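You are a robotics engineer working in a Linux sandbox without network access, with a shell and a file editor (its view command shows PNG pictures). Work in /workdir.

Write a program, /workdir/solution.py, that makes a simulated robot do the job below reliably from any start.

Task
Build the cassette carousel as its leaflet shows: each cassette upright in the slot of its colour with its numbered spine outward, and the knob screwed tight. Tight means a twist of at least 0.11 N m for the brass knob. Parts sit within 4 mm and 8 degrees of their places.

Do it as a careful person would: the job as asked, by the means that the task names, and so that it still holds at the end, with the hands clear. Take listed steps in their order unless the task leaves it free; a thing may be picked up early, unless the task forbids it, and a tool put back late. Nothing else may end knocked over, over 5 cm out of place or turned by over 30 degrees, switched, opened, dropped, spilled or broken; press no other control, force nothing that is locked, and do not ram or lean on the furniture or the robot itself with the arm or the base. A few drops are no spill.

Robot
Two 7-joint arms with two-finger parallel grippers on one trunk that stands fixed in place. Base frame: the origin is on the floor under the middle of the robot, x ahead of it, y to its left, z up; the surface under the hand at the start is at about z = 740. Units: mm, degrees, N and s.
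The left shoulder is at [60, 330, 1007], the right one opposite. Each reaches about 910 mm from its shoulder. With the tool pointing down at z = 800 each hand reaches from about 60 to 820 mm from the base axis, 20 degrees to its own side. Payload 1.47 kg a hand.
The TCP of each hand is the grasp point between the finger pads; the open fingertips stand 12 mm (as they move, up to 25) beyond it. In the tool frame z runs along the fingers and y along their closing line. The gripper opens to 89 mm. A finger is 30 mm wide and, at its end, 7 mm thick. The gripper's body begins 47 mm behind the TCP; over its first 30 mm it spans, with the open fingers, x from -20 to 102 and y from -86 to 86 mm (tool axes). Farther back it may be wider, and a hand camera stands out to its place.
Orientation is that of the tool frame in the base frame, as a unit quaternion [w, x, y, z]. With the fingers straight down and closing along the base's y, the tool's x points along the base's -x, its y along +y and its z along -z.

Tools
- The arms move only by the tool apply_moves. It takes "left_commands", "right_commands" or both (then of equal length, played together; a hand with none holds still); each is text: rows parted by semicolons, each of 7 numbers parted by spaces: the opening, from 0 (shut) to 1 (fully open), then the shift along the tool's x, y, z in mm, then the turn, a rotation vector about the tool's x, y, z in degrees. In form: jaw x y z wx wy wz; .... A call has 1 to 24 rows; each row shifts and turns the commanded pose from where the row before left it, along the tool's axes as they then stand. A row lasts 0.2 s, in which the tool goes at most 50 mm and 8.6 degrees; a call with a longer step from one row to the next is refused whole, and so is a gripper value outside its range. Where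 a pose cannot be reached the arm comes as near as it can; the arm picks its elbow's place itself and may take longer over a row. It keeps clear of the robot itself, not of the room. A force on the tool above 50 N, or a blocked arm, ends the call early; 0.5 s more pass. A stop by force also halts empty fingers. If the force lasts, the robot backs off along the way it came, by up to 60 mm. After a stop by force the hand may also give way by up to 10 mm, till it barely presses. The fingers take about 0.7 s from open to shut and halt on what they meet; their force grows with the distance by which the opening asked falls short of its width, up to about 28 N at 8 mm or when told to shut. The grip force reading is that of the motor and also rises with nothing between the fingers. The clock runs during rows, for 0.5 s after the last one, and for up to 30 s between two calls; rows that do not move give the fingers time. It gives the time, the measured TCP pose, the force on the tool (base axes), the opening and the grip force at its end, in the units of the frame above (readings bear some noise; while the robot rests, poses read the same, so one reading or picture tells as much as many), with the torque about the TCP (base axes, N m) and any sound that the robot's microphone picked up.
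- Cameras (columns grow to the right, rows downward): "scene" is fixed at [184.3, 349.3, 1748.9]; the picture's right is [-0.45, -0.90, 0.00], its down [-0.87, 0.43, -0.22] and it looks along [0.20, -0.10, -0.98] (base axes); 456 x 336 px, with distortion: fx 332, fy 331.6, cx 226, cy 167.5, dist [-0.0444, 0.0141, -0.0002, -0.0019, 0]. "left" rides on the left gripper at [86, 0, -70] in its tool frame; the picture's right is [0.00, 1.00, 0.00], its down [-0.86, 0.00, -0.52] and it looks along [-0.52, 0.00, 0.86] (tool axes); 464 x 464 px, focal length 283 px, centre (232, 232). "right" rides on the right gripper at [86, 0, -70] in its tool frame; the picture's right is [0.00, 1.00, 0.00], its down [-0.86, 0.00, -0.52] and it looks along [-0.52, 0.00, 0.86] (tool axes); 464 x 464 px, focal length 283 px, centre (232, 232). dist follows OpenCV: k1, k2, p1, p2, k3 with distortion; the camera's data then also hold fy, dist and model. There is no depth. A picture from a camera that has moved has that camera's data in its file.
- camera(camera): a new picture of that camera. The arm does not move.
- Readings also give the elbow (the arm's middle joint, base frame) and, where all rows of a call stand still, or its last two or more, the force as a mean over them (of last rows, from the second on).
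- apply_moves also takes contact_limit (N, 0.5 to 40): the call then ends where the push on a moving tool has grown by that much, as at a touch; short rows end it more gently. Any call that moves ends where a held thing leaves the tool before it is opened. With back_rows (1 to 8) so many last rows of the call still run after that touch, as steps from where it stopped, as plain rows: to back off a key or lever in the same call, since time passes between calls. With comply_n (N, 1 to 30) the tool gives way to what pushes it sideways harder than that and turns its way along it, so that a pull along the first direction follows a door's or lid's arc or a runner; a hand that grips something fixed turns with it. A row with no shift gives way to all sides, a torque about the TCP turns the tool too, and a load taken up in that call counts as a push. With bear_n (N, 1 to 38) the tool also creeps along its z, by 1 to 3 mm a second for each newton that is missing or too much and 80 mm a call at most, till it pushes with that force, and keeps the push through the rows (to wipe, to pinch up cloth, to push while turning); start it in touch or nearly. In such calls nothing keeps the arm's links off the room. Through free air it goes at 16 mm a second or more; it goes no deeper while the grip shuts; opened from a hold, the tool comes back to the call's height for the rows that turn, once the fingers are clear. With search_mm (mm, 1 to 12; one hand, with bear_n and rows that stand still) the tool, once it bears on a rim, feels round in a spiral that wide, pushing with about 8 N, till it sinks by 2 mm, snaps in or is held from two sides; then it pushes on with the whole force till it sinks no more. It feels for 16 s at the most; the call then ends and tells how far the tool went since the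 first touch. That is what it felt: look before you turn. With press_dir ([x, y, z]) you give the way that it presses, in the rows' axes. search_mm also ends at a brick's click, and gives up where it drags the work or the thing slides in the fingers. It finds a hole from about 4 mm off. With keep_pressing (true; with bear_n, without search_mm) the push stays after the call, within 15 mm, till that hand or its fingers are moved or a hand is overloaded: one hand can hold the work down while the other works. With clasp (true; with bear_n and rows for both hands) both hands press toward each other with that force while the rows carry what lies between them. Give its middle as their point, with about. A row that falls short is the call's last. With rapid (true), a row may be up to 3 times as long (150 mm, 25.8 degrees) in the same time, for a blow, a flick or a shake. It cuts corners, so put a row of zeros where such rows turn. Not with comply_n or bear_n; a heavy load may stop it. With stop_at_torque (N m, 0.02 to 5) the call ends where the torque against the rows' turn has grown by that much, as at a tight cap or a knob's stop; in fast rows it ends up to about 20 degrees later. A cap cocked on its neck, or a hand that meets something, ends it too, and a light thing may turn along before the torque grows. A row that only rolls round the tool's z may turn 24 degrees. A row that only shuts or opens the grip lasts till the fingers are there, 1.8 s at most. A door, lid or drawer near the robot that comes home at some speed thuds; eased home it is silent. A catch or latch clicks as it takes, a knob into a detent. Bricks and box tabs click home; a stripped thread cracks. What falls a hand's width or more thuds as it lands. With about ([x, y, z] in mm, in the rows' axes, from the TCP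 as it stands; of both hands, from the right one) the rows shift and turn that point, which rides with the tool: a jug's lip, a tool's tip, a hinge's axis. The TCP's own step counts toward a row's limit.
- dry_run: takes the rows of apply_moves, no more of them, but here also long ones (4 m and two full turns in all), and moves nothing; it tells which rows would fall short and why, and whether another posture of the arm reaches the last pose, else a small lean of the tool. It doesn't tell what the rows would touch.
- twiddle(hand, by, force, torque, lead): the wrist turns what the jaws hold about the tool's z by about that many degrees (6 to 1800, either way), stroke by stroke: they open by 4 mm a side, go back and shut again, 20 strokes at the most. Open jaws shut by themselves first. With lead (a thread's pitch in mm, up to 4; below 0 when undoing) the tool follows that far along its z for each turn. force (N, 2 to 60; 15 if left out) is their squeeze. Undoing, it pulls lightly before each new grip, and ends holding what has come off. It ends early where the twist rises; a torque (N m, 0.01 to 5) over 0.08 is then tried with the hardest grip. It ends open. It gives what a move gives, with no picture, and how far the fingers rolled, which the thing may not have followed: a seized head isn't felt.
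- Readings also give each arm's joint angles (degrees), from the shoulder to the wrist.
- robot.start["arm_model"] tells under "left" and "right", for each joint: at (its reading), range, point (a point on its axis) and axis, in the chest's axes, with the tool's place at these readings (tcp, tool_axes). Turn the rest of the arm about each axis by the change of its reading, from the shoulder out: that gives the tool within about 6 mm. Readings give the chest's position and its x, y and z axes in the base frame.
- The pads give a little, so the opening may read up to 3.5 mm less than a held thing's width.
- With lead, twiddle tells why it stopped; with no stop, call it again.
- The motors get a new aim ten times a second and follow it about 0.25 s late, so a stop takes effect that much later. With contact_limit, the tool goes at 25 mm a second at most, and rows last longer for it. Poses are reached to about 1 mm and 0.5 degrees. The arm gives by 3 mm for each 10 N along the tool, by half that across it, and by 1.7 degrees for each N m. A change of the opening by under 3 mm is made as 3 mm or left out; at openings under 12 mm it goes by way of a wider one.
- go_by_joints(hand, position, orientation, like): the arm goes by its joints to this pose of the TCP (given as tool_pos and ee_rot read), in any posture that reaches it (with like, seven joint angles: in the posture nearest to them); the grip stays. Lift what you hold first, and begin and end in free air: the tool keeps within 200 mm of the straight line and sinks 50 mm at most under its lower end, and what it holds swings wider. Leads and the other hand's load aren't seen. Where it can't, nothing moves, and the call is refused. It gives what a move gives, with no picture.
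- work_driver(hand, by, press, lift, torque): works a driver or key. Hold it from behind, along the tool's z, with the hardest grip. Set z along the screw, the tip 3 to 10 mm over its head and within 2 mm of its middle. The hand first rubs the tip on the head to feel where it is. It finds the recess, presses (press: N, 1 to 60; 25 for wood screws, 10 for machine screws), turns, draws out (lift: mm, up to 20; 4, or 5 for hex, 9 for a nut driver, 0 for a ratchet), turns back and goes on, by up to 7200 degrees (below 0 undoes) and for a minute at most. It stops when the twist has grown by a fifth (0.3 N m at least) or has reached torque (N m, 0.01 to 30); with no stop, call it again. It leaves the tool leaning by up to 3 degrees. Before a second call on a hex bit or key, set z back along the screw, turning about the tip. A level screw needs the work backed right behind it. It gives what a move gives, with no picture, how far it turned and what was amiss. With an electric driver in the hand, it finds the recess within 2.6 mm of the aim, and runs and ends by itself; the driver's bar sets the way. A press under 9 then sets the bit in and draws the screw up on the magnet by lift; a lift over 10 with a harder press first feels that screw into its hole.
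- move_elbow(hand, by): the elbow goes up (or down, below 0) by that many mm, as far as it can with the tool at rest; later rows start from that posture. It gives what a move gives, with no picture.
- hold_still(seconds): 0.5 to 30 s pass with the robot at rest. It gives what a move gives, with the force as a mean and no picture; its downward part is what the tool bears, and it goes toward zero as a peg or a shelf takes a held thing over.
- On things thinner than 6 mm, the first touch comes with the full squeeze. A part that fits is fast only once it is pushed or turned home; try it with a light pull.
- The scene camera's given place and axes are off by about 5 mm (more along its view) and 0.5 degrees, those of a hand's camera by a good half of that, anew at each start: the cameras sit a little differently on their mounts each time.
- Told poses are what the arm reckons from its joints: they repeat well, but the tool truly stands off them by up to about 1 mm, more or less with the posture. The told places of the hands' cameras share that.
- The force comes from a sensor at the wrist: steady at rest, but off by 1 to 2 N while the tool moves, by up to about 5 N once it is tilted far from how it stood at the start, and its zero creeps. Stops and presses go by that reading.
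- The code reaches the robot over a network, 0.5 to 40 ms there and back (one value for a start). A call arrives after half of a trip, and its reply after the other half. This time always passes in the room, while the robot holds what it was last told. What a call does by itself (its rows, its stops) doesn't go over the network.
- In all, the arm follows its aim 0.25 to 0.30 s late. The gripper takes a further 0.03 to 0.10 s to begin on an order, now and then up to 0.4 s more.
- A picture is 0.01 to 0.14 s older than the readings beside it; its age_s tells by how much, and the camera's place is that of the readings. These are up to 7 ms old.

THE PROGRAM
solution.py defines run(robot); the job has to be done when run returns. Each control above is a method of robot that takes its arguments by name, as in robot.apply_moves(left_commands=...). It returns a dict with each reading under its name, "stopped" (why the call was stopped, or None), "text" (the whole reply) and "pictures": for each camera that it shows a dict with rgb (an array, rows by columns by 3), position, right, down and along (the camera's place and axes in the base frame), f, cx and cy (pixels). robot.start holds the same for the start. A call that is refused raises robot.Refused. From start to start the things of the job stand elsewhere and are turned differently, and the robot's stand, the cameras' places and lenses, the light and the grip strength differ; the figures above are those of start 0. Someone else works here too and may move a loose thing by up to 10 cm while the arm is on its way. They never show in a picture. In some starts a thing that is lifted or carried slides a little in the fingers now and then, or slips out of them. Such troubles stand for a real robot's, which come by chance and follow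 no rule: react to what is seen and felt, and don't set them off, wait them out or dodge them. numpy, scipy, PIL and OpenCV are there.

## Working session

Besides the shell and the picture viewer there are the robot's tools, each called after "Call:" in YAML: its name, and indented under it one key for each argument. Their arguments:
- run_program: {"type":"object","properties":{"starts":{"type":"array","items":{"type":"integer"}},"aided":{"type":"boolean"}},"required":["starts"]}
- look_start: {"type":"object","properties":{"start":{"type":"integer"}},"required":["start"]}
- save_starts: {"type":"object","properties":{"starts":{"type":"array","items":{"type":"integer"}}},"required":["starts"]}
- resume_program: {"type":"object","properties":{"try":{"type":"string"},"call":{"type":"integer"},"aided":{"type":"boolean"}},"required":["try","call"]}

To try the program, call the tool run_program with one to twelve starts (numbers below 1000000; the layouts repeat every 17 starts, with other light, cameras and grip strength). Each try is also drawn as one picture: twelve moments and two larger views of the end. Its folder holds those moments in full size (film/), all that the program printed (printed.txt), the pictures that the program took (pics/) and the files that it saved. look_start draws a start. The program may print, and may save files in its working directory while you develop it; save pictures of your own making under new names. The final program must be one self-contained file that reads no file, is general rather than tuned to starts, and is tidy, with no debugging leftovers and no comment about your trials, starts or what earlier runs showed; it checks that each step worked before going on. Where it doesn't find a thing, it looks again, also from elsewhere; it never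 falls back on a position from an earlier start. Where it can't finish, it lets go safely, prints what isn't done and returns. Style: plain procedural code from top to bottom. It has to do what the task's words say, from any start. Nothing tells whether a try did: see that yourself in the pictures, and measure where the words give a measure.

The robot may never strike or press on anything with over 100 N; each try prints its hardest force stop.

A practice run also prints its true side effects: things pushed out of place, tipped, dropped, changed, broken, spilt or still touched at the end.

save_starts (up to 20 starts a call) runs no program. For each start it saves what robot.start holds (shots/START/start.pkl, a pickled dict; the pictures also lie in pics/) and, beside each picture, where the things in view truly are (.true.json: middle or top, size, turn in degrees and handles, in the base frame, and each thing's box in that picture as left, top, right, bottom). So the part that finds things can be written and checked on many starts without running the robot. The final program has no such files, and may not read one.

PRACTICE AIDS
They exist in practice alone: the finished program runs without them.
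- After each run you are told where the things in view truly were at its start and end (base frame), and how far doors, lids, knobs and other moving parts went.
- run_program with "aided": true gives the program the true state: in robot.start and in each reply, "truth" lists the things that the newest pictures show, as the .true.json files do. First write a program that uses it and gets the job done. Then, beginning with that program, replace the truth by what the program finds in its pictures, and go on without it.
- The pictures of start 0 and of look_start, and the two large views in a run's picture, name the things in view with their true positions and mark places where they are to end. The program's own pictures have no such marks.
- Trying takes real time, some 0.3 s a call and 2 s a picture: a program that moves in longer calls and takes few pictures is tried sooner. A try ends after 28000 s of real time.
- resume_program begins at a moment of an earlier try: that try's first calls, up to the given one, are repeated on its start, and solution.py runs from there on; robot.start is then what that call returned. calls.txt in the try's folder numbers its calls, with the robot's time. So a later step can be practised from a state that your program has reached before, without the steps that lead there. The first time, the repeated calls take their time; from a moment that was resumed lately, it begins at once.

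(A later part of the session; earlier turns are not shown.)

```bash
cd /workdir && cat src/g_watch.py && cat t37.py && cat rp.py
```

```text
# ---------------------------------------------------------------- keeping track of the parts

SURE, LIKELY = 0.8, 0.5        # how well an outline has to fit a picture
TABLE_LOW, TABLE_HIGH = np.array([160, -270]), np.array([960, 640])
VIEWPOINTS = [(400, 380, 110, 25), (660, 380, 25, 31), (680, 130, 0, 31),
              (640, -110, -20, 31), (400, -90, -100, 25), (380, 140, -30, 20)]


def others_than(job, name):
    """The other things whose places are known, as (model, pose) pairs."""
    own = {name, *(set(job.built) - set(SLOTS) if name == "foot" else ())}
    return [(SHAPES[other], pose_of(job, other)) for other in job.poses if other not in own | job.lost]


def blockers_for(job, name, spot=None):
    """What may hide the thing from the camera, where it is or at this spot."""
    here = pose_of(job, name)[:2, 3] if spot is None else spot[:2]
    return [(model, pose) for model, pose in others_than(job, name) if np.linalg.norm(pose[:2, 3] - here) < 130 + model.radius]


def vacant(job, spots, name):
    """The spots where no other thing stands."""
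    without = [name, *(job.built if name == "foot" else ())]
    return spots[plan_distance(spots, obstacles(job, without)).min(1) > GRIPS[name][0] / 2 - 8]


def overview(job, attempt):
    """Pictures of the whole of this side of the table, from above everything on it; at each attempt from other places."""
    views, offset = [], [(0, 0), (-40, -50), (30, 20)][attempt % 3]
    for x, y, side, tilt in VIEWPOINTS:
        spot = np.array([x + offset[0], y + offset[1], TABLE])
        stance = stances_with(CAMERA + 400 * SIGHT, spot, [bearing_from(job.arm, spot) + side], [tilt])
        swing(job, postures(job.arm, stance)[0])
        views.append(look(job))
    return views


def look_round(job, spot):
    """Pictures from three sides of a spot, with the fingers straight down."""
    outward = bearing_from(job.arm, spot)
    reach = min(np.linalg.norm((spot - job.arm.shoulder)[:2]), 610)
    place = job.arm.shoulder[:2] + reach * level(outward)[:2]
    views = []
    for height, side in ((300, -125), (260, -125), (260, 0), (260, 125), (300, 125)):
        stance = np.array([*place, TABLE + height, outward + side, 0, 0])
        if height > 260 and not views:
            swing(job, postures(job.arm, stance[None])[0])
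        elif height > 260:
            go(job, stance)
        else:
            follow(job, [stance])
            views.append(look(job))
    return views


def find_all(job, views):
    """Find the parts in these pictures; gives the name of the first that is missing, if any."""
    coarse, fine = grid(TABLE_LOW, TABLE_HIGH, 5), grid(TABLE_LOW, TABLE_HIGH, 3)
    found = candidates(shape(*DISC), views, coarse, [np.eye(4)], 1)
    fit, platter = turned_to_fit(SHAPES["platter"], found[0][1], views) if found else (0, None)
    if fit < 0.25:
        return "platter"
    fit, foot = (candidates(SHAPES["foot"], views, coarse, [np.eye(4)], 2) or [(0, None)])[0]
    if fit < 0.25:
        return "foot"
    views += look_round(job, foot[:3, 3])
    things = [[SHAPES["platter"], platter], [SHAPES["foot"], foot]]
    for reach in (14, 10, 6):
        job.lens = calibrate(views, things, job.lens, reach)
    job.poses = {"platter": things[0][1], "foot": things[1][1]}
    for name, pose in job.poses.items():
        fit, _ = refine(SHAPES[name], pose, views, [0.1] * 6)
        log("calibrated", name, fit)
        if fit < 0.65:
            return name
    rack, cassettes = find_rack(views, coarse[np.linalg.norm(coarse - platter[:3, 3], axis=1) > 200])
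    if rack is None:
        return "cassettes"
    job.poses.update(cassettes)
    beyond = grid((rack[0, 3] + 60, -100), (TABLE_HIGH[0] + 60, 500), 5)
    found = candidates(LEAFLET, views, beyond, [pose_at([0, 0, 0], yaw) for yaw in range(-12, 13, 2)], 3)
    if not found:
        return "leaflet"
    job.fixtures, job.table_edge = fixtures(found[0][1], rack, job.poses["platter"], job.arm.shoulder), rack[0, 3] - 234
    for name in ("crown", "column", "bearing", "knob"):
        found = candidates(SHAPES[name], views, vacant(job, fine, name), [np.eye(4)], 4, others_than(job, name))
        log(name, [(round(fit, 2), np.round(pose[:2, 3]).tolist()) for fit, pose in found])
        if not found or found[0][0] < LIKELY:
            return name
        job.poses[name] = found[0][1]
    things = [[CASSETTE_TOP if name in SLOTS else SHAPES[name], pose] for name, pose in job.poses.items()]
    job.lens = calibrate(views, things, job.lens, 3)
    for name, (_, pose) in zip(job.poses, things):
        job.poses[name] = pose_at([*pose[:2, 3], TABLE + 4 * (name in SLOTS)], azimuth(pose[:3, 0]))
    job.table_tint = tint_at(views, free_spots(job, "knob", 20)).mean()
    log("lens", job.lens)
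    return None


def survey(job):
    set_gap(job, FULL_GAP)
    go(job, raised(stance_now(job), max(TABLE + 320 - stance_now(job)[2], 0)))
    for attempt in range(3):
        missing = find_all(job, overview(job, attempt))
        if not missing:
            return
    raise Trouble(f"the {missing} can't be found")


def stands(pose):
    return lean_of(pose) < 3


def slotted(job, name):
    return name == "platter" or name == "foot" and "platter" in job.built


def refit(job, name, views):
    """How well a thing fits these pictures where it is thought to be, and its pose there."""
    turns = name in SLOTS or slotted(job, name) or not stands(job.poses[name])
    fit, pose = refine(shape_of(job, name), job.poses[name], views, [2, 2, 0, 0, 0, 2 * turns], blockers=blockers_for(job, name))
    if slotted(job, name) and fit > LIKELY:
        pose = with_red_ahead(pose, views, SEATS["platter"][2, 3] * (name == "foot"), job.built)
    return fit, pose


def could_be(job, name, pose, views):
    """Whether an upright cassette in this pose has about the right colour and isn't one of the others."""
    hue = np.angle(tint_of(views, pose, (-28, -5, 109), (28, 5, 109)), deg=True)
    return abs(wrap(hue - HUES[SLOTS.index(name)])) < 22 and all(apart(pose, other) > 15 for _, other in others_than(job, name))


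def seek(job, name, views, reach):
    """The best fit and pose of a thing that stands on the table within this reach of where it was."""
    was, model, blockers = job.poses[name], shape_of(job, name), blockers_for(job, name)
    spots = grid(was[:2, 3] - reach, was[:2, 3] + reach, 3)
    if name in SLOTS:
        turns = [pose_at([0, 0, z], azimuth(was[:3, 0]) + yaw) for yaw in range(-80, 90, 10) for z in (0, 4)]
        found = [pair for pair in candidates(CASSETTE_TOP, views, spots, turns, 10, blockers) if could_be(job, name, pair[1], views)]
    elif slotted(job, name):
        lift = SEATS["platter"][2, 3] * (name == "foot")
        disc = shape(*[moved_piece(piece, pose_at(lift * UP)) for piece in DISC])
        found = [turned_to_fit(model, pose_at(pose[:3, 3], azimuth(was[:3, 0]) - 22), views, blockers, lift, job.built)
                 for _, pose in candidates(disc, views, vacant(job, spots, name), [np.eye(4)], 2, blockers)]
    else:
        found = candidates(model, views, vacant(job, spots, name), [np.eye(4)], 4, blockers)
    return max(found, key=lambda pair: pair[0], default=(0, was))


def best_guess(job, name, views, reach):
    """A thing's fit and pose where it was, or wherever it has been pushed to."""
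    fit, pose = refit(job, name, views)
    if fit < SURE and stands(pose):
        return max((fit + 0.05, pose), seek(job, name, views, reach), key=lambda pair: pair[0])
    return fit, pose


def relocate(job, name):
    """Look at a thing till it is seen at rest. Tells whether it is still where it was, and gives the last picture."""
    was, stance = job.poses[name], stance_now(job)
    for _ in range(6):
        last, view = job.poses[name], look(job)
        fit, pose = best_guess(job, name, [view], 130)
        log("  relocate", name, fit, pose[:3, 3], azimuth(pose[:3, 0]), "moved", (pose - last)[:2, 3])
        if fit < LIKELY:
            fit, pose = best_guess(job, name, look_at(job, last[:3, 3], 340, (-70, 70)), 170)
            log("  seek", name, fit, pose[:3, 3])
            if fit < LIKELY:
                raise Trouble(f"the {name} isn't where it was")
            if not much_alike(pose, was):
                job.poses[name] = pose
                return False, view
            travel(job, stance)
        job.poses[name] = pose
        if apart(pose, last) < 3:
            return much_alike(pose, was), view
    raise Trouble(f"the {name} doesn't come to rest")


def check_grip(job, view):
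    """Follow the held part if it has slid down or swung between the fingers, and tell whether it is seen there.

    Only its edges along the closing line show that. The knob's highlights would pass for a swing, so none is sought there.
    """
    model, pose, blockers = SHAPES[job.held], view.tool @ job.grip, blockers_for(job, job.held)
    model = SimpleNamespace(**{**vars(model), "edges": model.edges[np.abs(unit(model.edges[:, 1]) @ job.grip[1, :3]) > 0.6]})
    pads = pose_at(placed(view.tool, (fingertip(job.width) - 3) * UP), azimuth(view.tool[:3, 1]) + 90)
    between = np.linalg.inv(pads) @ pose
    still, _ = refine(model, pose, [view], [0.3, 0.2, 0.3, 0, 0.2, 0], pads[:3, :3], blockers)
    found = [(max(still + 0.15, 0.3), still, pose)]
    for slide, angle in [(0, 0), (6, 0), (12, 0)] + [(0, angle) for angle in range(-15, 16, 6) if job.held != "knob"]:
        play = 0.3 + 0.06 * abs(angle)
        spread = [play, 0.2, play, 0, 2.5, 0] if angle else [play, 0.2, 2.5, 0, 0.4, 0]
        fit, slid = refine(model, pads @ pose_at(-slide * UP, 0, angle) @ between, [view], spread, pads[:3, :3], blockers, pads[:3, 3])
        change = np.linalg.inv(pads) @ slid @ np.linalg.inv(between)
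        if change[2, 3] < 1.5 + play:
            found.append((fit - 0.004 * abs(change[2, 3]) - 0.008 * lean_of(change), fit, slid))
    _, fit, slid = max(found, key=lambda triple: triple[0])
    log("  grip", job.held, still, fit, (slid - pose)[:3, 3] @ pads[:3, :3], lean_of(slid))
    job.grip = np.linalg.inv(view.tool) @ slid
    return fit > 0.25


# ---------------------------------------------------------------- finding what has fallen or been knocked

def maps_for(job, name, views):
    """Maps of each picture: the first shows where it has the part's colour, the last where the lack of that counts."""
    alike = {colour: [(SLOT, spun(pose_of(job, "platter"), 45 * k))] for k, colour in enumerate(SLOTS)}
    for part, colour in (*zip(SLOTS, SLOTS), ("bearing", "yellow"), ("knob", "yellow"), ("knob", "orange"),
                         ("column", "red"), ("crown", "red")):
        if part in job.poses and part not in (name, *job.lost):
            alike[colour].append((SHAPES[part], pose_of(job, part)))
    if name in STUFF:
        nearest = alike["yellow" if STUFF[name] == BRASS else "red"]
        return [stuff_maps(view, name, job.table_tint, others_than(job, name), nearest) for view in views]
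    alike.update(dict.fromkeys(job.lost & set(SLOTS) - {name}))
    return [colour_maps(view, name, job.table_tint, others_than(job, name), alike) for view in views]


def spots_by_colour(job, name, views, plan):
    """Where above these spots of the table the middle of a part may be, going by its colour; the likeliest come first."""
    prisms, size = obstacles(job, [name]), max(SHAPES[name].height, 2 * SHAPES[name].radius)
    beside, layers = np.float32(plan_distance(plan, prisms)), []
    for height in range(12, 200, 12):
        gaps = outside(beside, np.float32(TABLE + height - prisms[:, 6]))
        borne = np.minimum(gaps[:, prisms[:, 4] < 150].min(1), height) < 0.65 * size
        layers.append(plan[(gaps.min(1) > 3) & borne] + height * UP)
    spots, seen = np.vstack(layers), 0
    for view, maps in zip(views, maps_for(job, name, views)):
        blurred = cv2.GaussianBlur(maps, (0, 0), 6 if name in SLOTS else 0.2 * size)
        seen += sample(blurred, project(view, spots)[:, None])[:, 0]
    votes = seen[:, 0] / (seen[:, -1] + 1)
    for _ in range(min(len(spots), 4)):
        spot = spots[votes.argmax()]
        log("  vote", name, votes.max(), spot)
        votes[np.linalg.norm((spots - spot)[:, :2], axis=1) < 60] = 0
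        yield spot


def round_model(name):
    """What to look for of a round part, and the leans with which it may lie."""
    if name == "platter":
        return shape(*DISC), (0, 8, 16, 24, 48, 60, 70)
    return SHAPES[name], (0, 25, 50, 74, 90) if name in EITHER_WAY_UP else (0, 25, 50, 74, 90, 135, 157, 180)


def examine(job, name, spot):
    """Look at a spot from three sides; gives the fit and pose of the part that lies there, whichever way."""
    set_gap(job, FULL_GAP)
    blockers = blockers_for(job, name, spot)
    views = look_at(job, spot, {"platter": 380, "knob": 200}.get(name, 270), (-120, 0, 120), 0, blockers)
    if len(views) < 2:
        return 0, None
    if name in SLOTS:
        fit, pose = fit_cassette(views, maps_for(job, name, views), spot, blockers)
    elif name in STUFF:
        middle = next(spots_by_colour(job, name, views, grid(spot[:2] - 70, spot[:2] + 70, 3)), spot)
        fit, pose = fit_round(*round_model(name), views, maps_for(job, name, views), [spot, middle], blockers)
    else:
        fit, pose = fit_round(*round_model(name), views, [], [spot], blockers)
    if name in EITHER_WAY_UP and lean_of(pose) > 90:
        pose = pose @ pose_at(SHAPES[name].height * UP, 0, 180)
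    if stands(pose):
        height = TABLE if pose[2, 3] < TABLE + 2 else pose[2, 3]
        pose = pose_at([*middle_of(name, pose)[:2], height], azimuth(pose[:3, 0]))
    if name in SLOTS and fit > LIKELY:
        if stands(pose):
            side = azimuth(pose[:3, 0]) - bearing_from(job.arm, spot)
            views += look_at(job, middle_of(name, pose) + 25 * UP, 220, (side, side + 180), tilt=-20)
        log("  spine", lettering(views, pose, blockers), lettering(views, spun(pose, 180), blockers))
        pose = spun(pose, 180 * (spine_ahead(views, pose, blockers) < 0))
    if name == "platter":
        pose = turned_to_fit(SHAPES[name], pose, views, blockers)[1]
    log("  examined", name, fit, middle_of(name, pose), "lean", lean_of(pose), "x", pose[:3, 0])
    return fit, pose


def likely_spots(job, name, views):
    """Where the middle of a lost part may be, going by these pictures; the likeliest come first."""
    plan = grid((job.table_edge, TABLE_LOW[1]), TABLE_HIGH + 100, 6)
    if name != "platter":
        yield from spots_by_colour(job, name, views, plan)
        return
    model, leans = round_model(name)
    near = grid(job.poses[name][:2, 3] - 160, job.poses[name][:2, 3] + 160, 4)
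    for spots, ways in ((plan, lying(model, leans[:1], 20)), (near, lying(model, leans[1:], 20))):
        for _, pose in candidates(model, views, spots, ways, 3, others_than(job, name))[:1]:
            yield middle_of(name, pose)


def search(job, name, spots):
    """Examine these spots in turn for a lost part."""
    found = [(0, None)]
    for spot in spots:
        fit, pose = examine(job, name, spot)
        if fit > LIKELY and np.linalg.norm(middle_of(name, pose) - spot) > 50:
            found.append((fit - 0.05, pose))
            fit, pose = examine(job, name, middle_of(name, pose))
        found.append((fit, pose))
        if fit > SURE:
            break
    fit, pose = max(found, key=lambda pair: pair[0])
    if fit < (0.75 if name in SLOTS else LIKELY):
        raise Trouble(f"the {name} can't be found")
    job.poses[name] = pose
    job.lost.discard(name)
    if name in ("column", "crown") and stands(pose) and apart(pose, job.poses["foot"] @ SEATS[name]) < 5:
        job.built.append(name)


def buried(job, name):
    """Whether a fallen part lies over the place on the table where this one stood."""
    place = job.poses[name][:3, 3]
    over = [row for model, pose in others_than(job, name) if not stands(pose) for row in prisms_of(model, pose)]
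    return place[2] < TABLE + 1 and np.any(plan_distance(place, np.reshape(over, (-1, 7))) < 0)


def take_stock(job, attempt):
    """Look over the table and find whatever isn't where it was. A part that is buried is looked at when its turn comes."""
    set_gap(job, FULL_GAP)
    views = overview(job, attempt)
    for name in sorted(job.lost & {"bearing", "platter", "column", "crown"}):
        on_spindle = job.poses["foot"] @ pose_at((heights_for(name)[0] - TABLE) * UP)
        if refine(round_model(name)[0], on_spindle, views, [1, 1, 1, 0, 0, 0], blockers=blockers_for(job, "foot"))[0] > SURE:
            job.lost.discard(name)
            job.built.append(name)
    fit, pose = best_guess(job, "foot", views, 200)
    log("  stock foot", fit, pose[:3, 3])
    if fit < 0.4:
        raise Trouble("the foot can't be found")
    job.poses["foot"] = pose
    for name in set(job.poses) - set(job.built) - job.lost:
        fit, pose = refit(job, name, views)
        log("  stock", name, fit, apart(pose, job.poses[name]))
        if fit < (LIKELY + 0.1 if stands(pose) else SURE) or apart(pose, job.poses[name]) > 3:
            job.lost.add(name)
    for name in [name for name in ORDER if name in job.lost]:
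        if buried(job, name):
            job.lost.discard(name)
        else:
            search(job, name, likely_spots(job, name, views))
from rp import *
d='042_start217'; job=surveyed(d); job.built=['foot','bearing']; del job.poses['knob']
v=view(d,184,job,56.6); fit,pose=best_guess(job,'platter',[v],130); print(fit,pose[:3,3],azimuth(pose[:3,0]),stance_now(job))
st=grasps('platter',pose,[stance_now(job)[3]],[-35])[0]
job.grip=np.linalg.inv(tool_pose(st))@pose; job.grip[1,3]=0; job.held='platter'; job.width=41.6
v=view(d,196,job,40.8); p0=v.tool@job.grip; print(p0[:3,3],azimuth(p0[:3,0]),lean_of(p0))
pickle.dump((job,v),open('s217.pkl','wb'))
rf=S.refine
def spy(*a,**k):
    f,p=rf(*a,**k); print(round(f,2),np.round(p[:3,3]-p0[:3,3],1),round(lean_of(p),1)); return f,p
S.refine=spy
check_grip(job,v); p1=v.tool@job.grip
cv2.imwrite('v/m.png',np.hstack([draw(v,SHAPES['platter'],p0)[:700],draw(v,SHAPES['platter'],p1)[:700]]))
import json,glob,pickle,cv2,numpy as np,builtins
import solution as S
from solution import *
print=builtins.print
S.log=lambda *a: print(*[np.round(v,2) if isinstance(v,(np.ndarray,float)) else v for v in a])
CAMAX=np.array([[0,1,0],[-0.857,0,-0.516],[-0.516,0,0.857]]); CAMAX=unit(CAMAX)
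def pic(d,k):
    p=json.load(open(f'runs/{d}/pics/{k:03d}_left.json')); p['rgb']=cv2.imread(f'runs/{d}/pics/{k:03d}_left.png')[:,:,::-1].copy()
    A=np.array([p['right'],p['down'],p['along']]); T=np.eye(4); T[:3,:3]=Rotation.from_matrix(A.T@CAMAX).as_matrix(); T[:3,3]=p['position']-T[:3,:3]@CAMERA
    return p,T
def view(d,k,job,gap=88.8):
    p,T=pic(d,k); x,y,z,w=Rotation.from_matrix(T[:3,:3]).as_quat()
    job.reply.update({'left_tool_pos':T[:3,3],'left_ee_rot':[w,x,y,z],'left_finger_gap':gap})
    return make_view(p,job.lens,T,gap)
def nums(d): return sorted(int(f.split('/')[-1].split('_')[0]) for f in glob.glob(f'runs/{d}/pics/*_left.png'))
def surveyed(d):
    st=pickle.load(open('shots/0/start.pkl','rb'))
    job=SimpleNamespace(robot=None,reply={k:v for k,v in st.items() if k.startswith('left')},arm=arm_of(st,'left'),lens=np.zeros(6),poses={},built=[],lost=set(),fixtures=[],table_edge=0.,table_tint=0j,held=None,width=0.,grip=None,pressed=False,tight=False)
    n=nums(d)
    S.look_round=lambda job,spot:[view(d,k,job) for k in n[7:10]]
    assert find_all(job,[view(d,k,job) for k in n[1:7]]) is None
    return job
def draw(v,model,pose,col=(0,255,255),z=2,im=None,blockers=()):
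    if im is None: im=cv2.resize(v.rgb.astype(np.uint8)[:,:,::-1],None,fx=z,fy=z,interpolation=cv2.INTER_CUBIC)
    pts,_=outline(model,pose,v,blockers)
    for q in project(v,pts): cv2.circle(im,tuple(int(x) for x in np.clip((q+0.5)*z,-9999,9999)),1,col,-1)
    return im
```

```bash
cd /workdir && sed -n 22,200p src/h_hands.py
```

```text
def headings_for(name, pose):
    """A cassette is taken by its faces with the camera at its back, a round part from any side."""
    return [azimuth(pose[:3, 0]) + 180] if name in SLOTS else ALL_ROUND


def plan_grasp(job, name, pose, tilts, extra=()):
    """The best stance with one of these tilts for taking a part that stands in this pose, or None."""
    if not tilts or not stands(pose):
        return None
    options = grasps(name, pose, headings_for(name, pose), tilts)
    way = choose(job, with_lift(options, 85 if name == "foot" else 130), open_gap(GRIPS[name][0]),
                 np.vstack([obstacles(job, [name]), *prisms_of(SHAPES[name], pose), *extra]), -1.5 * np.abs(options[:, 4]))
    return None if way is None else way[0]


def above(name, pose, stance):
    """How far the hand has to rise from this stance for the fingers to clear the part."""
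    lowest = placed(tool_pose(stance), finger_balls(40)[:, :3])[:, 2].min() - 3.5
    return (placed(pose, SHAPES[name].corners)[:, 2].max() - lowest) / np.cos(np.radians(stance[5]))


def is_fast(job):
    """Try with a light pull whether what the fingers hold stays where it is."""
    low = stance_now(job)[2]
    shift(job, 6 * UP, 0.5, contact_limit=7)
    log("  pull rose", stance_now(job)[2] - low, reading(job, "wrist_force"))
    return stance_now(job)[2] < low + 1.5


def unscrew(job):
    """Undo the knob that the fingers hold on the stud, till it lifts."""
    for _ in range(5):
        if not is_fast(job):
            return
        call(job, "twiddle", hand=job.arm.hand, by=-720, force=30, lead=-PITCH)
        log("  unscrew", job.reply["stopped"], job.reply["fingers rolled"], reading(job, "finger_gap"), reading(job, "tool_pos"))
        send(job, [[0] * 6])
    raise Trouble("the knob doesn't come off")


def pick(job, name, stance, width):
    """Look at a part from just above it and, unless it has been moved, take it. Tells whether it is held."""
    was = job.poses[name]
    rise = above(name, was, stance)
    set_gap(job, open_gap(width))
    travel(job, raised(stance, rise + 50))
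    if not relocate(job, name)[0]:
        return False
    pose = job.poses[name]
    if not stands(was) and apart(pose, was) > 3:
        job.lost.add(name)
        raise Trouble(f"the {name} doesn't lie as it seemed to")
    change = pose @ np.linalg.inv(was)
    stance = np.array([*placed(change, stance[:3]), stance[3] + azimuth(change[:3, 0]), *stance[4:]])
    go(job, raised(stance, rise + 10))
    go(job, raised(stance, 6), 5, contact_limit=5)
    follow(job, [stance], 2, contact_limit=5)
    if apart(measured_pose(job), tool_pose(stance)) > 3:
        raise Trouble(f"the fingers met something at the {name}")
    set_gap(job, 0)
    if name == "knob" and pose[2, 3] > SHOULDER - 5 and apart(pose, job.poses["foot"] @ SEATS[name]) < 15:
        unscrew(job)
        stance, pose = stance_now(job), pose_at(pose[:3, 3] + (stance_now(job) - stance)[:3])
    log("  picked", name, stance, "gap", reading(job, "finger_gap"))
    if not width - 5 < reading(job, "finger_gap") < width + 2.5:
        set_gap(job, open_gap(width))
        raise Trouble(f"the fingers didn't close on the {name} as they should")
    now = stance_now(job)
    job.grip = np.linalg.inv(tool_pose([*now[:3], stance[3], now[4], stance[5]])) @ pose
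    job.grip[1, 3] = 0
    job.held, job.width = name, width
    go(job, raised(now, 12 if stands(pose) else 45), 4)
    return True


def upright_tilt(grips):
    """The tilt of the hand at which a part in such a grip is upright."""
    return np.degrees(np.arctan2(grips[..., 0, 2], -grips[..., 2, 2]))


def holding_at(job, pose, headings=None):
    """Stances that hold the part upright at this pose, turned as the pose says unless headings are given."""
    tilt = upright_tilt(job.grip)
    if headings is None:
        headings = [azimuth(pose[:3, 0]) - azimuth(tool_axes(0.0, tilt) @ job.grip[:3, 0])]
    return stances_with(job.grip[:3, 3], pose[:3, 3], headings, [tilt])


def let_go(job):
    """Open the fingers and raise them clear of the part, and of the spindle if they are beside it."""
    name, pose, now = job.held, pose_of(job, job.held), stance_now(job)
    job.held, job.poses[name] = None, pose
    set_gap(job, open_gap(job.width))
    spindle = above("foot", job.poses["foot"], now) if name in ("platter", "column") else 0
    go(job, raised(now, max(above(name, pose, now), spindle * (apart(pose, job.poses["foot"]) < 90)) + 20), 15)


def lower(job, by):
    """Lower the hand by up to so much, till it or its load bears on something; a second touch confirms the first."""
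    bottom = stance_now(job)[2] - by
    for _ in range(2):
        shift(job, (bottom - stance_now(job)[2]) * UP, 2, contact_limit=4)


def finished_bulk(job):
    return [*job.poses["foot"][:2, 3], 0, 0, 0, 108, TABLE + 146]


def free_spots(job, name, radius, keep_clear=()):
    """A few spots within reach where there is and will be room for the part, the best first."""
    spots = grid(TABLE_LOW, TABLE_HIGH, 10)
    reach = np.linalg.norm((spots - job.arm.shoulder)[:, :2], axis=1)
    prisms = np.vstack([obstacles(job, [name]), *keep_clear, *([] if name == "platter" else [finished_bulk(job)])])
    room = plan_distance(spots, prisms).min(1) - radius
    worth = np.minimum(room, 55) - 0.03 * np.linalg.norm((spots - pose_of(job, name)[:3, 3])[:, :2], axis=1)
    worth -= 0.3 * np.maximum(reach - 620, 0)
    worth[(room < 6) | (reach < 280) | (reach > 780) | (spots[:, 0] < job.table_edge + radius + 10)] = -np.inf
    chosen = []
    while len(chosen) < 12 and np.isfinite(worth.max()):
        chosen.append(spots[worth.argmax()])
        worth[np.linalg.norm(spots - chosen[-1], axis=1) < 35] = -np.inf
    return np.reshape(chosen, (-1, 3))


def ways_to_rest(name, grips, width):
    """For parts in these grips: each lean with which they can be let go, and what speaks against it for each grip."""
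    corners = SHAPES[name].corners[ConvexHull(SHAPES[name].corners).vertices]
    fingers, body, ways = finger_balls(width), body_balls(open_gap(width)), {}
    for lean, cost in [(side * lean, cost) for lean, cost in RESTS[name].items() for side in (-1, 1)]:
        tilts = wrap(upright_tilt(grips) + lean)
        up = tool_axes(0 * tilts, tilts)[:, 2]
        floor = (np.einsum("ni,nij->nj", up, grips[:, :3, :3]) @ corners.T).min(1) + np.sum(up * grips[:, :3, 3], 1)
        low_fingers, low_body = ((up @ balls[:, :3].T - balls[:, 3]).min(1) - floor for balls in (fingers, body))
        top_heavy = np.sum(up * (grips[:, :3, 2] * SHAPES[name].height / 2 + grips[:, :3, 3] - 12 * UP), 1)
        against = 10 * cost + 0.3 * np.maximum(top_heavy + 15, 0) * (lean == 0)
        against += 0.3 * np.maximum(np.abs(tilts - 5) - 45, 0) + 0.5 * np.maximum(30 - low_body, 0)
        ways[lean] = np.where((low_fingers > 0.5) & (low_body > 8) & (tilts > -60) & (tilts < 95), against, np.inf)
    return ways


def resting(name, grip, lean):
    """For a part that is to rest with this lean: the hand's tilt, the tool's point that comes onto the spot, and the room it takes."""
    tilt = wrap(upright_tilt(grip) + lean)
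    corners = placed(grip, SHAPES[name].corners) @ tool_axes(0.0, tilt).T
    point = np.append((corners.min(0) + corners.max(0))[:2] / 2, corners[:, 2].min())
    return tilt, point @ tool_axes(0.0, tilt), np.linalg.norm((corners - point)[:, :2], axis=1).max()


def leads_on(job, name, pose, cost, keep_clear):
    """Whether a part that is let go in this pose can be taken for its seat, or else for a better rest."""
    if cost > 2:
        return plan_regrasp(job, name, pose, keep_clear, cost) is not None
    standing = pose_at([*middle_of(name, pose)[:2], TABLE], azimuth(pose[:3, 0]))
    return plan_grasp(job, name, standing, TILTS[name][:3], [finished_bulk(job)] * (name in ("crown", "knob"))) is not None


def plan_rest(job, name, grip, width, lean, keep_clear=(), anyhow=False):
    """The spot and heading for setting a part down with this lean, or None."""
    tilt, point, radius = resting(name, grip, lean)
    spots = free_spots(job, name, radius + 15 * (lean % 90 != 0), keep_clear)
    if not len(spots):
        return None
    options = np.vstack([stances_with(point, spot, ALL_ROUND[::2], [tilt]) for spot in spots])
    ranks = np.repeat(np.arange(len(spots)), len(ALL_ROUND[::2]))
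    worth = rate(job, with_lift(options, 110), open_gap(width), obstacles(job, [name]), spare=3) - 1.5 * ranks
    for _ in range(8):
        best = np.argmax(worth)
        if not np.isfinite(worth[best]):
            break
        if anyhow or leads_on(job, name, tool_pose(options[best]) @ grip, RESTS[name][abs(lean)], keep_clear):
            return spots[ranks[best]], options[best, 3]
        alike = np.linalg.norm(spots[ranks] - spots[ranks[best]], axis=1) < 100
        worth[alike & (np.abs(wrap(options[:, 3] - options[best, 3])) < 30)] = -np.inf
    return None


def set_down(job, keep_clear=()):
```

```bash
cd /workdir && cat src/d_vision.py; cat t35.py; cat src/dev_log.py
```

```text
# ---------------------------------------------------------------- pictures

def corrected(view, lens):
    """The camera's true axes (as rows) and place, given how it sits off its told mount."""
    axes = Rotation.from_rotvec(lens[3:], degrees=True).as_matrix().T @ view.told_axes
    return axes, view.told_position + lens[:3] @ view.told_axes


def project(view, points):
    seen = (points - view.position.astype(points.dtype)) @ view.axes.T.astype(points.dtype)
    return seen[..., :2] * (view.focal / np.maximum(seen[..., 2:], 1)) + view.centre.astype(points.dtype)


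def sample(image, pixels):
    flat = pixels.reshape(-1, pixels.shape[-2], 2).astype(np.float32)
    values = [cv2.remap(image, flat[k:k + 30000], None, cv2.INTER_LINEAR) for k in range(0, len(flat), 30000)]
    return np.concatenate(values).reshape(*pixels.shape[:-1], -1)


def clear_of_fingers(view, tool, gap):
    """A mask of the pixels that the hand's own fingers and body leave free."""
    mask = np.ones(view.rgb.shape[:2], np.uint8)
    tip, inner = fingertip(gap), gap / 2
    parts = [[(x, y, -44) for x in (-30, 24) for y in (-55, 55)] + [(x, y, -68) for x in (-30, 24) for y in (-55, 55)]]
    for side in (-1, 1):
        parts.append([(x, side * (inner + y), tip + z) for x in (-16, 16)
                      for y, z in ((-0.5, 1), (8, 1), (13, -14), (13, -42), (-0.5, -42))])
        parts.append([(x, side * (inner + y), z) for x in (-14, 14)
                      for y, z in ((0, tip - 38), (16, tip - 36), (44, -50), (44, -64), (-inner + 4, -56))])
    for corners in parts:
        pixels = project(view, placed(tool, np.array(corners, float)))
        cv2.fillConvexPoly(mask, cv2.convexHull(pixels.round().astype(np.int32)), 0)
    return cv2.erode(mask, np.ones((5, 5), np.uint8), borderValue=0).astype(np.float32)


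def make_view(picture, lens, tool, gap):
    """A picture with its camera, and maps of its edges' directions that don't depend on the light."""
    view = SimpleNamespace(
        told_axes=np.array([picture["right"], picture["down"], picture["along"]]),
        told_position=np.array(picture["position"]), focal=float(picture["f"]),
        centre=np.array([picture["cx"] - 0.5, picture["cy"] - 0.5]), tool=tool,
        rgb=cv2.GaussianBlur(picture["rgb"].astype(np.float32), (0, 0), 0.7))
    view.axes, view.position = corrected(view, lens)
    free = clear_of_fingers(view, tool, gap)
    slope = (cv2.Scharr(view.rgb, -1, 1, 0) + 1j * cv2.Scharr(view.rgb, -1, 0, 1)) / 32
    doubled = np.sum(slope ** 2, -1)
    energy = np.abs(doubled).astype(np.float32)
    floor = (1.5 + 0.02 * view.rgb.mean(-1)) ** 2
    around = cv2.GaussianBlur(energy, (0, 0), 3.0) + floor
    doubled = doubled / np.sqrt((energy + floor) * around) * free
    view.sharp = np.dstack([doubled.real, doubled.imag, free]).astype(np.float32)
    view.soft = cv2.GaussianBlur(view.sharp, (0, 0), 1.6) * np.float32([1.6, 1.6, 1])
    return view


def look(job):
    send(job, [[0] * 6])
    picture = job.robot.camera(camera=job.arm.hand)["pictures"][job.arm.hand]
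    keep(job, picture)
    return make_view(picture, job.lens, measured_pose(job), float(reading(job, "finger_gap")))


def hidden(points, eye, pieces):
    """Which points have one of these pieces between them and the eye."""
    out = np.zeros(len(points), bool)
    for piece in pieces:
        depth = points @ piece.planes[:, :3].T + piece.planes[:, 3] + 0.02
        climb = (eye - points) @ piece.planes[:, :3].T
        crossing = -depth / np.where(np.abs(climb) < 1e-9, 1e-9, climb)
        enters = np.where(climb < 0, crossing, 0).max(1)
        leaves = np.where(climb >= 0, crossing, 1).min(1)
        out |= np.maximum(enters, 0) < leaves
    return out


def behind(points, eye, blockers):
    """Which points are hidden from the eye by one of these things, given as (model, pose) pairs."""
    out = np.zeros(len(points), bool)
    for model, pose in blockers:
        back = np.linalg.inv(pose)
        out[~out] = hidden(placed(back, points[~out]), placed(back, eye), model.pieces)
    return out


def outline(model, pose, view, blockers=()):
    """The model's visible edge points, each with its doubled direction in the picture and its weight."""
    eye = placed(np.linalg.inv(pose), view.position)
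    points, tangents, first, second = model.edges.transpose(1, 0, 2)
    facing = [np.sum(normals * (eye - points), -1) > 0 for normals in (first, second)]
    rim = facing[0] != facing[1]
    keep = np.flatnonzero(rim | (facing[0] & (np.sum(first * second, -1) < 0.3)))
    keep = keep[~behind(placed(pose, points[keep]), view.position, [(model, pose), *blockers])]
    world = placed(pose, points[keep])
    stretch = project(view, placed(pose, points[keep] + tangents[keep])) - project(view, world)
    normal = stretch[:, 1] - 1j * stretch[:, 0]
    weight = np.minimum(np.abs(normal), 12) * np.where(rim[keep], 1.0, 0.5)
    doubled = np.exp(2j * np.angle(normal)) * weight
    return world.astype(np.float32), np.column_stack([doubled.real, doubled.imag, weight]).astype(np.float32)


def match(view, edge_map, points, weights):
    """For each set of outline points: the edge evidence found, and the length of outline in view."""
    if not len(weights):
        return np.zeros((2, len(points)))
    found = np.einsum("knc,nc->ck", sample(edge_map, project(view, points)), weights)
    return np.array([found[0] + found[1], found[2]])


def in_view(view, point, margin=40):
    pixel = project(view, np.asarray(point, float))
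    return bool(np.all(pixel > -margin) and np.all(pixel < np.array(view.rgb.shape[1::-1]) + margin))


def scan(model, views, spots, poses):
    """Try the model, lying as in each of the poses, at every spot; gives the fits, spots by poses."""
    sums = np.zeros((2, len(spots), len(poses)))
    tiles = np.unique(spots[:, :2] // 60, axis=0, return_inverse=True)[1].ravel()
    for tile in np.unique(tiles):
        members = np.flatnonzero(tiles == tile)
        middle = spots[members].mean(0)
        shifts = (spots[members] - middle)[:, None].astype(np.float32)
        for view in views:
            if in_view(view, middle):
                for k, pose in enumerate(poses):
                    points, weights = outline(model, pose_at(middle) @ pose, view)
                    stride = len(points) // 70 + 1
                    sums[:, members, k] += match(view, view.soft, points[::stride] + shifts, weights[::stride] * stride)
    return sums[0] / (sums[1] + 4 * model.radius)


def refine(model, pose, views, spread, axes=np.eye(3), blockers=(), pivot=None):
    """The best fit near this pose, and the pose that gives it. The spread is how far to shift along and turn about the axes."""
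    random = np.random.default_rng(0)
    spread = np.array(spread, float)
    if pivot is None:
        pivot = placed(pose, [0, 0, model.height / 2])

    def moved(change):
        out = np.eye(4)
        out[:3, :3] = Rotation.from_rotvec(axes @ change[3:], degrees=True).as_matrix()
        out[:3, 3] = pivot - out[:3, :3] @ pivot + axes @ change[:3]
        return out @ pose

    mean, scatter = np.zeros(6), np.diag(spread)
    for turn in range(12):
        if turn % 4 == 0:
            base, lines = mean, [outline(model, moved(mean), view, blockers) for view in views]
        changes = mean + random.standard_normal((160, 6)) @ scatter
        slide, spin = (np.float32((changes - base)[:, k:k + 3] @ axes.T)[:, None] for k in (0, 3))
        sums = np.zeros((2, len(changes)))
        for view, (points, weights) in zip(views, lines):
            tried = points + slide + np.cross(np.radians(spin), points - np.float32(pivot + axes @ base[:3]))
            sums += match(view, view.soft if turn < 3 else view.sharp, tried, weights)
        fits = sums[0] / (sums[1] + model.radius * np.clip(len(views), 1, 4))
        best = np.argsort(0.01 * np.sum((changes / np.maximum(spread, 1e-9)) ** 2, 1) - fits)[:20]
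        scatter = 1.1 * np.linalg.qr((changes[best] - (changes[best].mean(0) + mean) / 2) / np.sqrt(20), "r")
        mean = changes[best].mean(0)
    return float(fits[best].mean()), moved(mean)



def edge_misses(view, points, weights, reach):
    """For outline points: how far across the outline the picture's edge lies, in pixels, how plain
    that edge is, and how the miss changes as the point moves along the camera's axes."""
    half = np.arctan2(weights[:, 1], weights[:, 0]) / 2
    normals = np.column_stack([np.cos(half), np.sin(half)])
    steps = np.arange(-reach, reach + 0.1, 0.5)
    found = sample(view.sharp, project(view, points)[:, None] + steps[:, None] * normals[:, None])
    strength = np.einsum("nsc,nc->ns", found, weights * [1, 1, 0]) / np.maximum(weights[:, 2:], 1e-6)
    peaks = (strength[:, 1:-1] > strength[:, :-2]) & (strength[:, 1:-1] >= strength[:, 2:])
    best = np.argmax(peaks * strength[:, 1:-1] * np.exp(-0.7 * (steps[1:-1] / reach) ** 2), 1)
    rows = np.arange(len(points))
    before, top, after = (strength[rows, best + k] for k in range(3))
    miss = steps[best + 1] + 0.25 * (after - before) / np.maximum(2 * top - before - after, 1e-6)
    plain = peaks[rows, best] * np.clip(top - 0.4, 0, 1) * weights[:, 2] * (found[..., 2].min(1) > 0.9)
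    seen = (points - view.position) @ view.axes.T
    slope = np.column_stack([normals, -np.sum(normals * seen[:, :2], 1) / seen[:, 2]]) * view.focal / seen[:, 2:]
    return np.clip(miss, -reach, reach), plain * (seen[:, 2] > 30), slope, seen


def calibrate(views, things, lens, reach):
    """How the camera sits on its mount, from things at rest on the table seen from several sides.

    The things, as [model, pose] pairs, and the views are corrected along the way. At first
    an outline may lie this many pixels off its edge.
    """
    prior = np.concatenate([[3, 3, 3, 0.3, 0.3, 0.3], np.tile([20, 20, 0.5, 10], len(things)),
                            np.tile([0.4, 0.4, 0.4, 0.04, 0.04, 0.04], len(views))])
    state = np.zeros(len(prior))
    state[:6] = lens
    first = [pose for _, pose in things]
    of_view = 6 + 4 * len(things) + 6 * np.arange(len(views))[:, None] + np.arange(6)
    for reach in np.geomspace(reach, 2, 4 + reach):
        normal, pull = np.diag(1.0 / prior ** 2), -state / prior ** 2
        for view, own in zip(views, of_view):
            view.axes, view.position = corrected(view, state[:6] + state[own])
            for k, (model, pose) in enumerate(things):
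                if not in_view(view, pose[:3, 3]):
                    continue
                points, weights = outline(model, pose, view)
                miss, plain, slope, seen = edge_misses(view, points, weights, reach)
                camera = -np.hstack([slope, np.radians(np.cross(seen, slope))])
                slide = slope @ view.axes
                jacobian = np.column_stack([camera, camera, slide, np.radians(np.cross(points - pose[:3, 3], slide)[:, 2])])
                trust = 0.2 * plain / (1 + (3 * miss / reach) ** 2) ** 2
                columns = np.concatenate([np.arange(6), own, 6 + 4 * k + np.arange(4)])
                normal[np.ix_(columns, columns)] += jacobian.T @ (jacobian * trust[:, None])
                pull[columns] += jacobian.T @ (trust * miss)
        state += np.linalg.solve(normal, pull)
        for thing, pose, change in zip(things, first, state[6:6 + 4 * len(things)].reshape(-1, 4)):
            thing[1] = pose_at(pose[:3, 3] + change[:3], change[3]) @ pose_at(-pose[:3, 3]) @ pose
    return state[:6]
import glob,pickle,sys,numpy as np,cv2
from types import SimpleNamespace
import solution as S
from solution import *
def load(f):
    p=pickle.load(open(f,'rb')); p['rgb']=cv2.imdecode(np.frombuffer(p['png'],np.uint8),1)
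    job=SimpleNamespace(**p['job'],reply=p['read'],arm=SimpleNamespace(hand='left'))
    return p,job,make_view(p,job.lens,measured_pose(job),float(reading(job,'finger_gap')))
def agree(pose,views,lift,filled,blockers):
    patch=np.random.default_rng(0).uniform((50,-6,0),(95,6,0),(12,3))
    pts=np.array([[placed(pose@pose_at((lift+z)*UP,45*k),patch) for k in range(8)] for z in (12,114)]).reshape(-1,3)
    rgb=np.ma.masked_invalid([np.where(behind(pts,v.position,blockers)[:,None],np.nan,colours_at(v,pts)) for v in views])
    t=tints_in(rgb); t=(np.ma.median(t.real,0)+1j*np.ma.median(t.imag,0)).filled(0).reshape(2,8,-1).mean(-1)
    seen=np.array([[t[int(c in filled)][(k+i)%8] for i,c in enumerate(SLOTS)] for k in range(8)])
    return np.sum(np.abs(seen)*np.exp(-(wrap(np.angle(seen,deg=True)-HUES)/25)**2),1)
if __name__=='__main__':
  out=[]
  for f in sorted(glob.glob('runs/03[068]_*/p[0-9]*.pkl')):
    p=pickle.load(open(f,'rb'))
    if 'platter' not in p['job']['built'] or not p['truth'] or '036_start28' in f: continue
    p,job,v=load(f)
    pose=job.poses['foot']
    if not in_view(v,pose[:3,3]+40*UP,60): continue
    a=agree(pose,[v],32,job.built,[])
    b=agree(pose,[v],32,job.built,[(SHAPES[job.held],pose_of(job,job.held))] if job.held else [])
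    out.append((a[0]-a[1:].max(),b[0]-b[1:].max(),a[0],f,job.held,len(job.built)))
  out.sort(key=lambda o:o[0]); print(len(out))
  for o in out[:25]: print(np.round(o[:3],2),*o[3:])
  print(np.percentile([o[0] for o in out],[1,5,25,50,75]))
  print('before first', np.percentile([o[0] for o in out if o[5]<=4],[0,1,5,25,50,75]))
  for o in [o for o in out if o[5]<=4][:12]: print(np.round(o[:3],2),*o[3:])
  print('green held',np.sort([round(o[1],2) for o in out if o[4]=='green']))


import pickle, time
print = lambda *a: None
_t0 = time.time()
def log(*a):
    open("log.txt", "a").write(" ".join(np.array2string(np.round(np.asarray(v, float), 2 if np.abs(v).max(initial=0) < 3 else 1), max_line_width=300, suppress_small=True) if isinstance(v, (np.ndarray, float, np.floating)) else str(v) for v in a) + "\n")
_n = [0, 0]
def _things(reply):
    t = reply.get('truth'); return t['things'] if isinstance(t, dict) else t
def _short(n): return n.replace('carousel ', '').replace('brass ', '').split()[0]
_cam = {}
def keep(job, picture):
    p = dict(picture); rgb = p.pop('rgb')
    p['png'] = cv2.imencode('.png', rgb)[1].tobytes(); p['tag'] = ''; p['cam'] = job.arm.hand
    p['read'] = {k: v for k, v in job.reply.items() if k not in ('pictures', 'text', 'truth', 'arm_model')}
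    p['truth'] = _things(_cam['last']); p['job'] = {k: getattr(job, k) for k in ('lens', 'poses', 'built', 'lost', 'fixtures', 'held', 'width', 'grip', 'table_tint', 'table_edge')}
    pickle.dump(p, open('p%03d.pkl' % _n[0], 'wb'))
    tr = [f"{_short(a['name'])} {a['centre']} y{a['yaw']} t{a['tilt']} z{a['foot_top_z']}" for a in p['truth'] or [] if _short(a['name']) in ((job.held, *job.lost) if job.held or job.lost else ())]
    log('  pic', _n[0], 'call', _n[1], *tr); _n[0] += 1; _n[1] += 1
def trace(job, control, arguments):
    _n[1] += 1
    r = job.reply
    if r['stopped']: log('    !', control, 'call', _n[1], r['stopped'].split('):')[-1][:45], reading(job, 'wrist_force'))
    for line in r['text'].splitlines():
        if 'sound' in line.lower() or 'microphone' in line.lower(): log('    SOUND', line[:150])
    if r['stopped'] and 'left the tool' in r['stopped']: open('texts.txt', 'a').write(r['text'] + '\n\n')
    open('trace.txt', 'a').write(f"{_n[1]} {r['time']} {time.time() - _t0:.0f} {control} {reading(job, 'tool_pos')} {reading(job, 'wrist_force')} gap {reading(job, 'finger_gap')} J {reading(job, 'joint angles')}\n")
_run = run
def run(robot):
    camera = robot.camera
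    def spy(**k):
        _cam['last'] = camera(**k); return _cam['last']
    class R:
        Refused = robot.Refused; start = robot.start; camera = staticmethod(spy)
        def __getattr__(s, n): return getattr(robot, n)
    try: _run(R())
    except Exception:
        import traceback; log(traceback.format_exc()); print(traceback.format_exc()[-600:])
```

```bash
cd /workdir && ls runs/042_start212/ ; cat runs/042_start212/printed.txt | head -30; wc -l runs/042_start212/calls.txt; tail -60 runs/042_start212/calls.txt | cut -c1-200
```

```text
calls.txt
film
film.png
pics
printed.txt
solution.py
At bearing: the bearing left the fingers.
At purple: the purple left the fingers.
At purple: the purple can't be brought to its place.
At purple: the purple can't be brought to its place.
At purple: the purple can't be brought to its place.
At purple: the purple can't be brought to its place.
At purple: the purple can't be brought to its place.
Not done: purple, blue, teal, crown, knob, tightening the knob.
2701 runs/042_start212/calls.txt
2642 4297.0 s apply_moves
2643 4297.1 s camera
2644 4298.1 s apply_moves
2645 4299.4 s go_by_joints
2646 4300.7 s go_by_joints
2647 4302.5 s go_by_joints
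2648 4304.3 s go_by_joints
2649 4306.1 s go_by_joints
2650 4308.2 s go_by_joints
2651 4309.5 s go_by_joints
2652 4310.7 s go_by_joints
2653 4312.3 s apply_moves
2654 4313.1 s apply_moves
2655 4313.1 s camera
2656 4321.5 s apply_moves
2657 4322.7 s apply_moves
2658 4324.0 s go_by_joints
2659 4326.0 s go_by_joints
2660 4327.3 s go_by_joints
2661 4330.2 s go_by_joints
2662 4332.3 s go_by_joints
2663 4333.6 s go_by_joints
2664 4335.6 s go_by_joints
2665 4337.1 s go_by_joints
2666 4339.2 s apply_moves
2667 4342.1 s apply_moves
2668 4344.6 s apply_moves
2669 4345.8 s apply_moves
2670 4350.0 s apply_moves
2671 4352.8 s apply_moves
2672 4353.6 s apply_moves
2673 4354.9 s apply_moves
2674 4356.1 s apply_moves
2675 4358.0 s go_by_joints
2676 4359.9 s go_by_joints
2677 4361.1 s apply_moves
2678 4361.8 s apply_moves
2679 4361.8 s camera
2680 4363.2 s apply_moves
2681 4365.0 s go_by_joints
2682 4366.6 s go_by_joints
2683 4367.4 s apply_moves
2684 4368.2 s apply_moves
2685 4368.2 s camera
2686 4369.3 s apply_moves
2687 4370.6 s go_by_joints
2688 4372.0 s go_by_joints
2689 4373.7 s go_by_joints
2690 4375.4 s go_by_joints
2691 4377.1 s go_by_joints
2692 4379.2 s go_by_joints
2693 4380.5 s go_by_joints
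2694 4381.8 s go_by_joints
2695 4383.4 s apply_moves
2696 4384.1 s apply_moves
2697 4384.1 s camera
2698 4389.1 s apply_moves
2699 4391.3 s go_by_joints
2700 4393.3 s go_by_joints
2701 4394.1 s apply_moves
```

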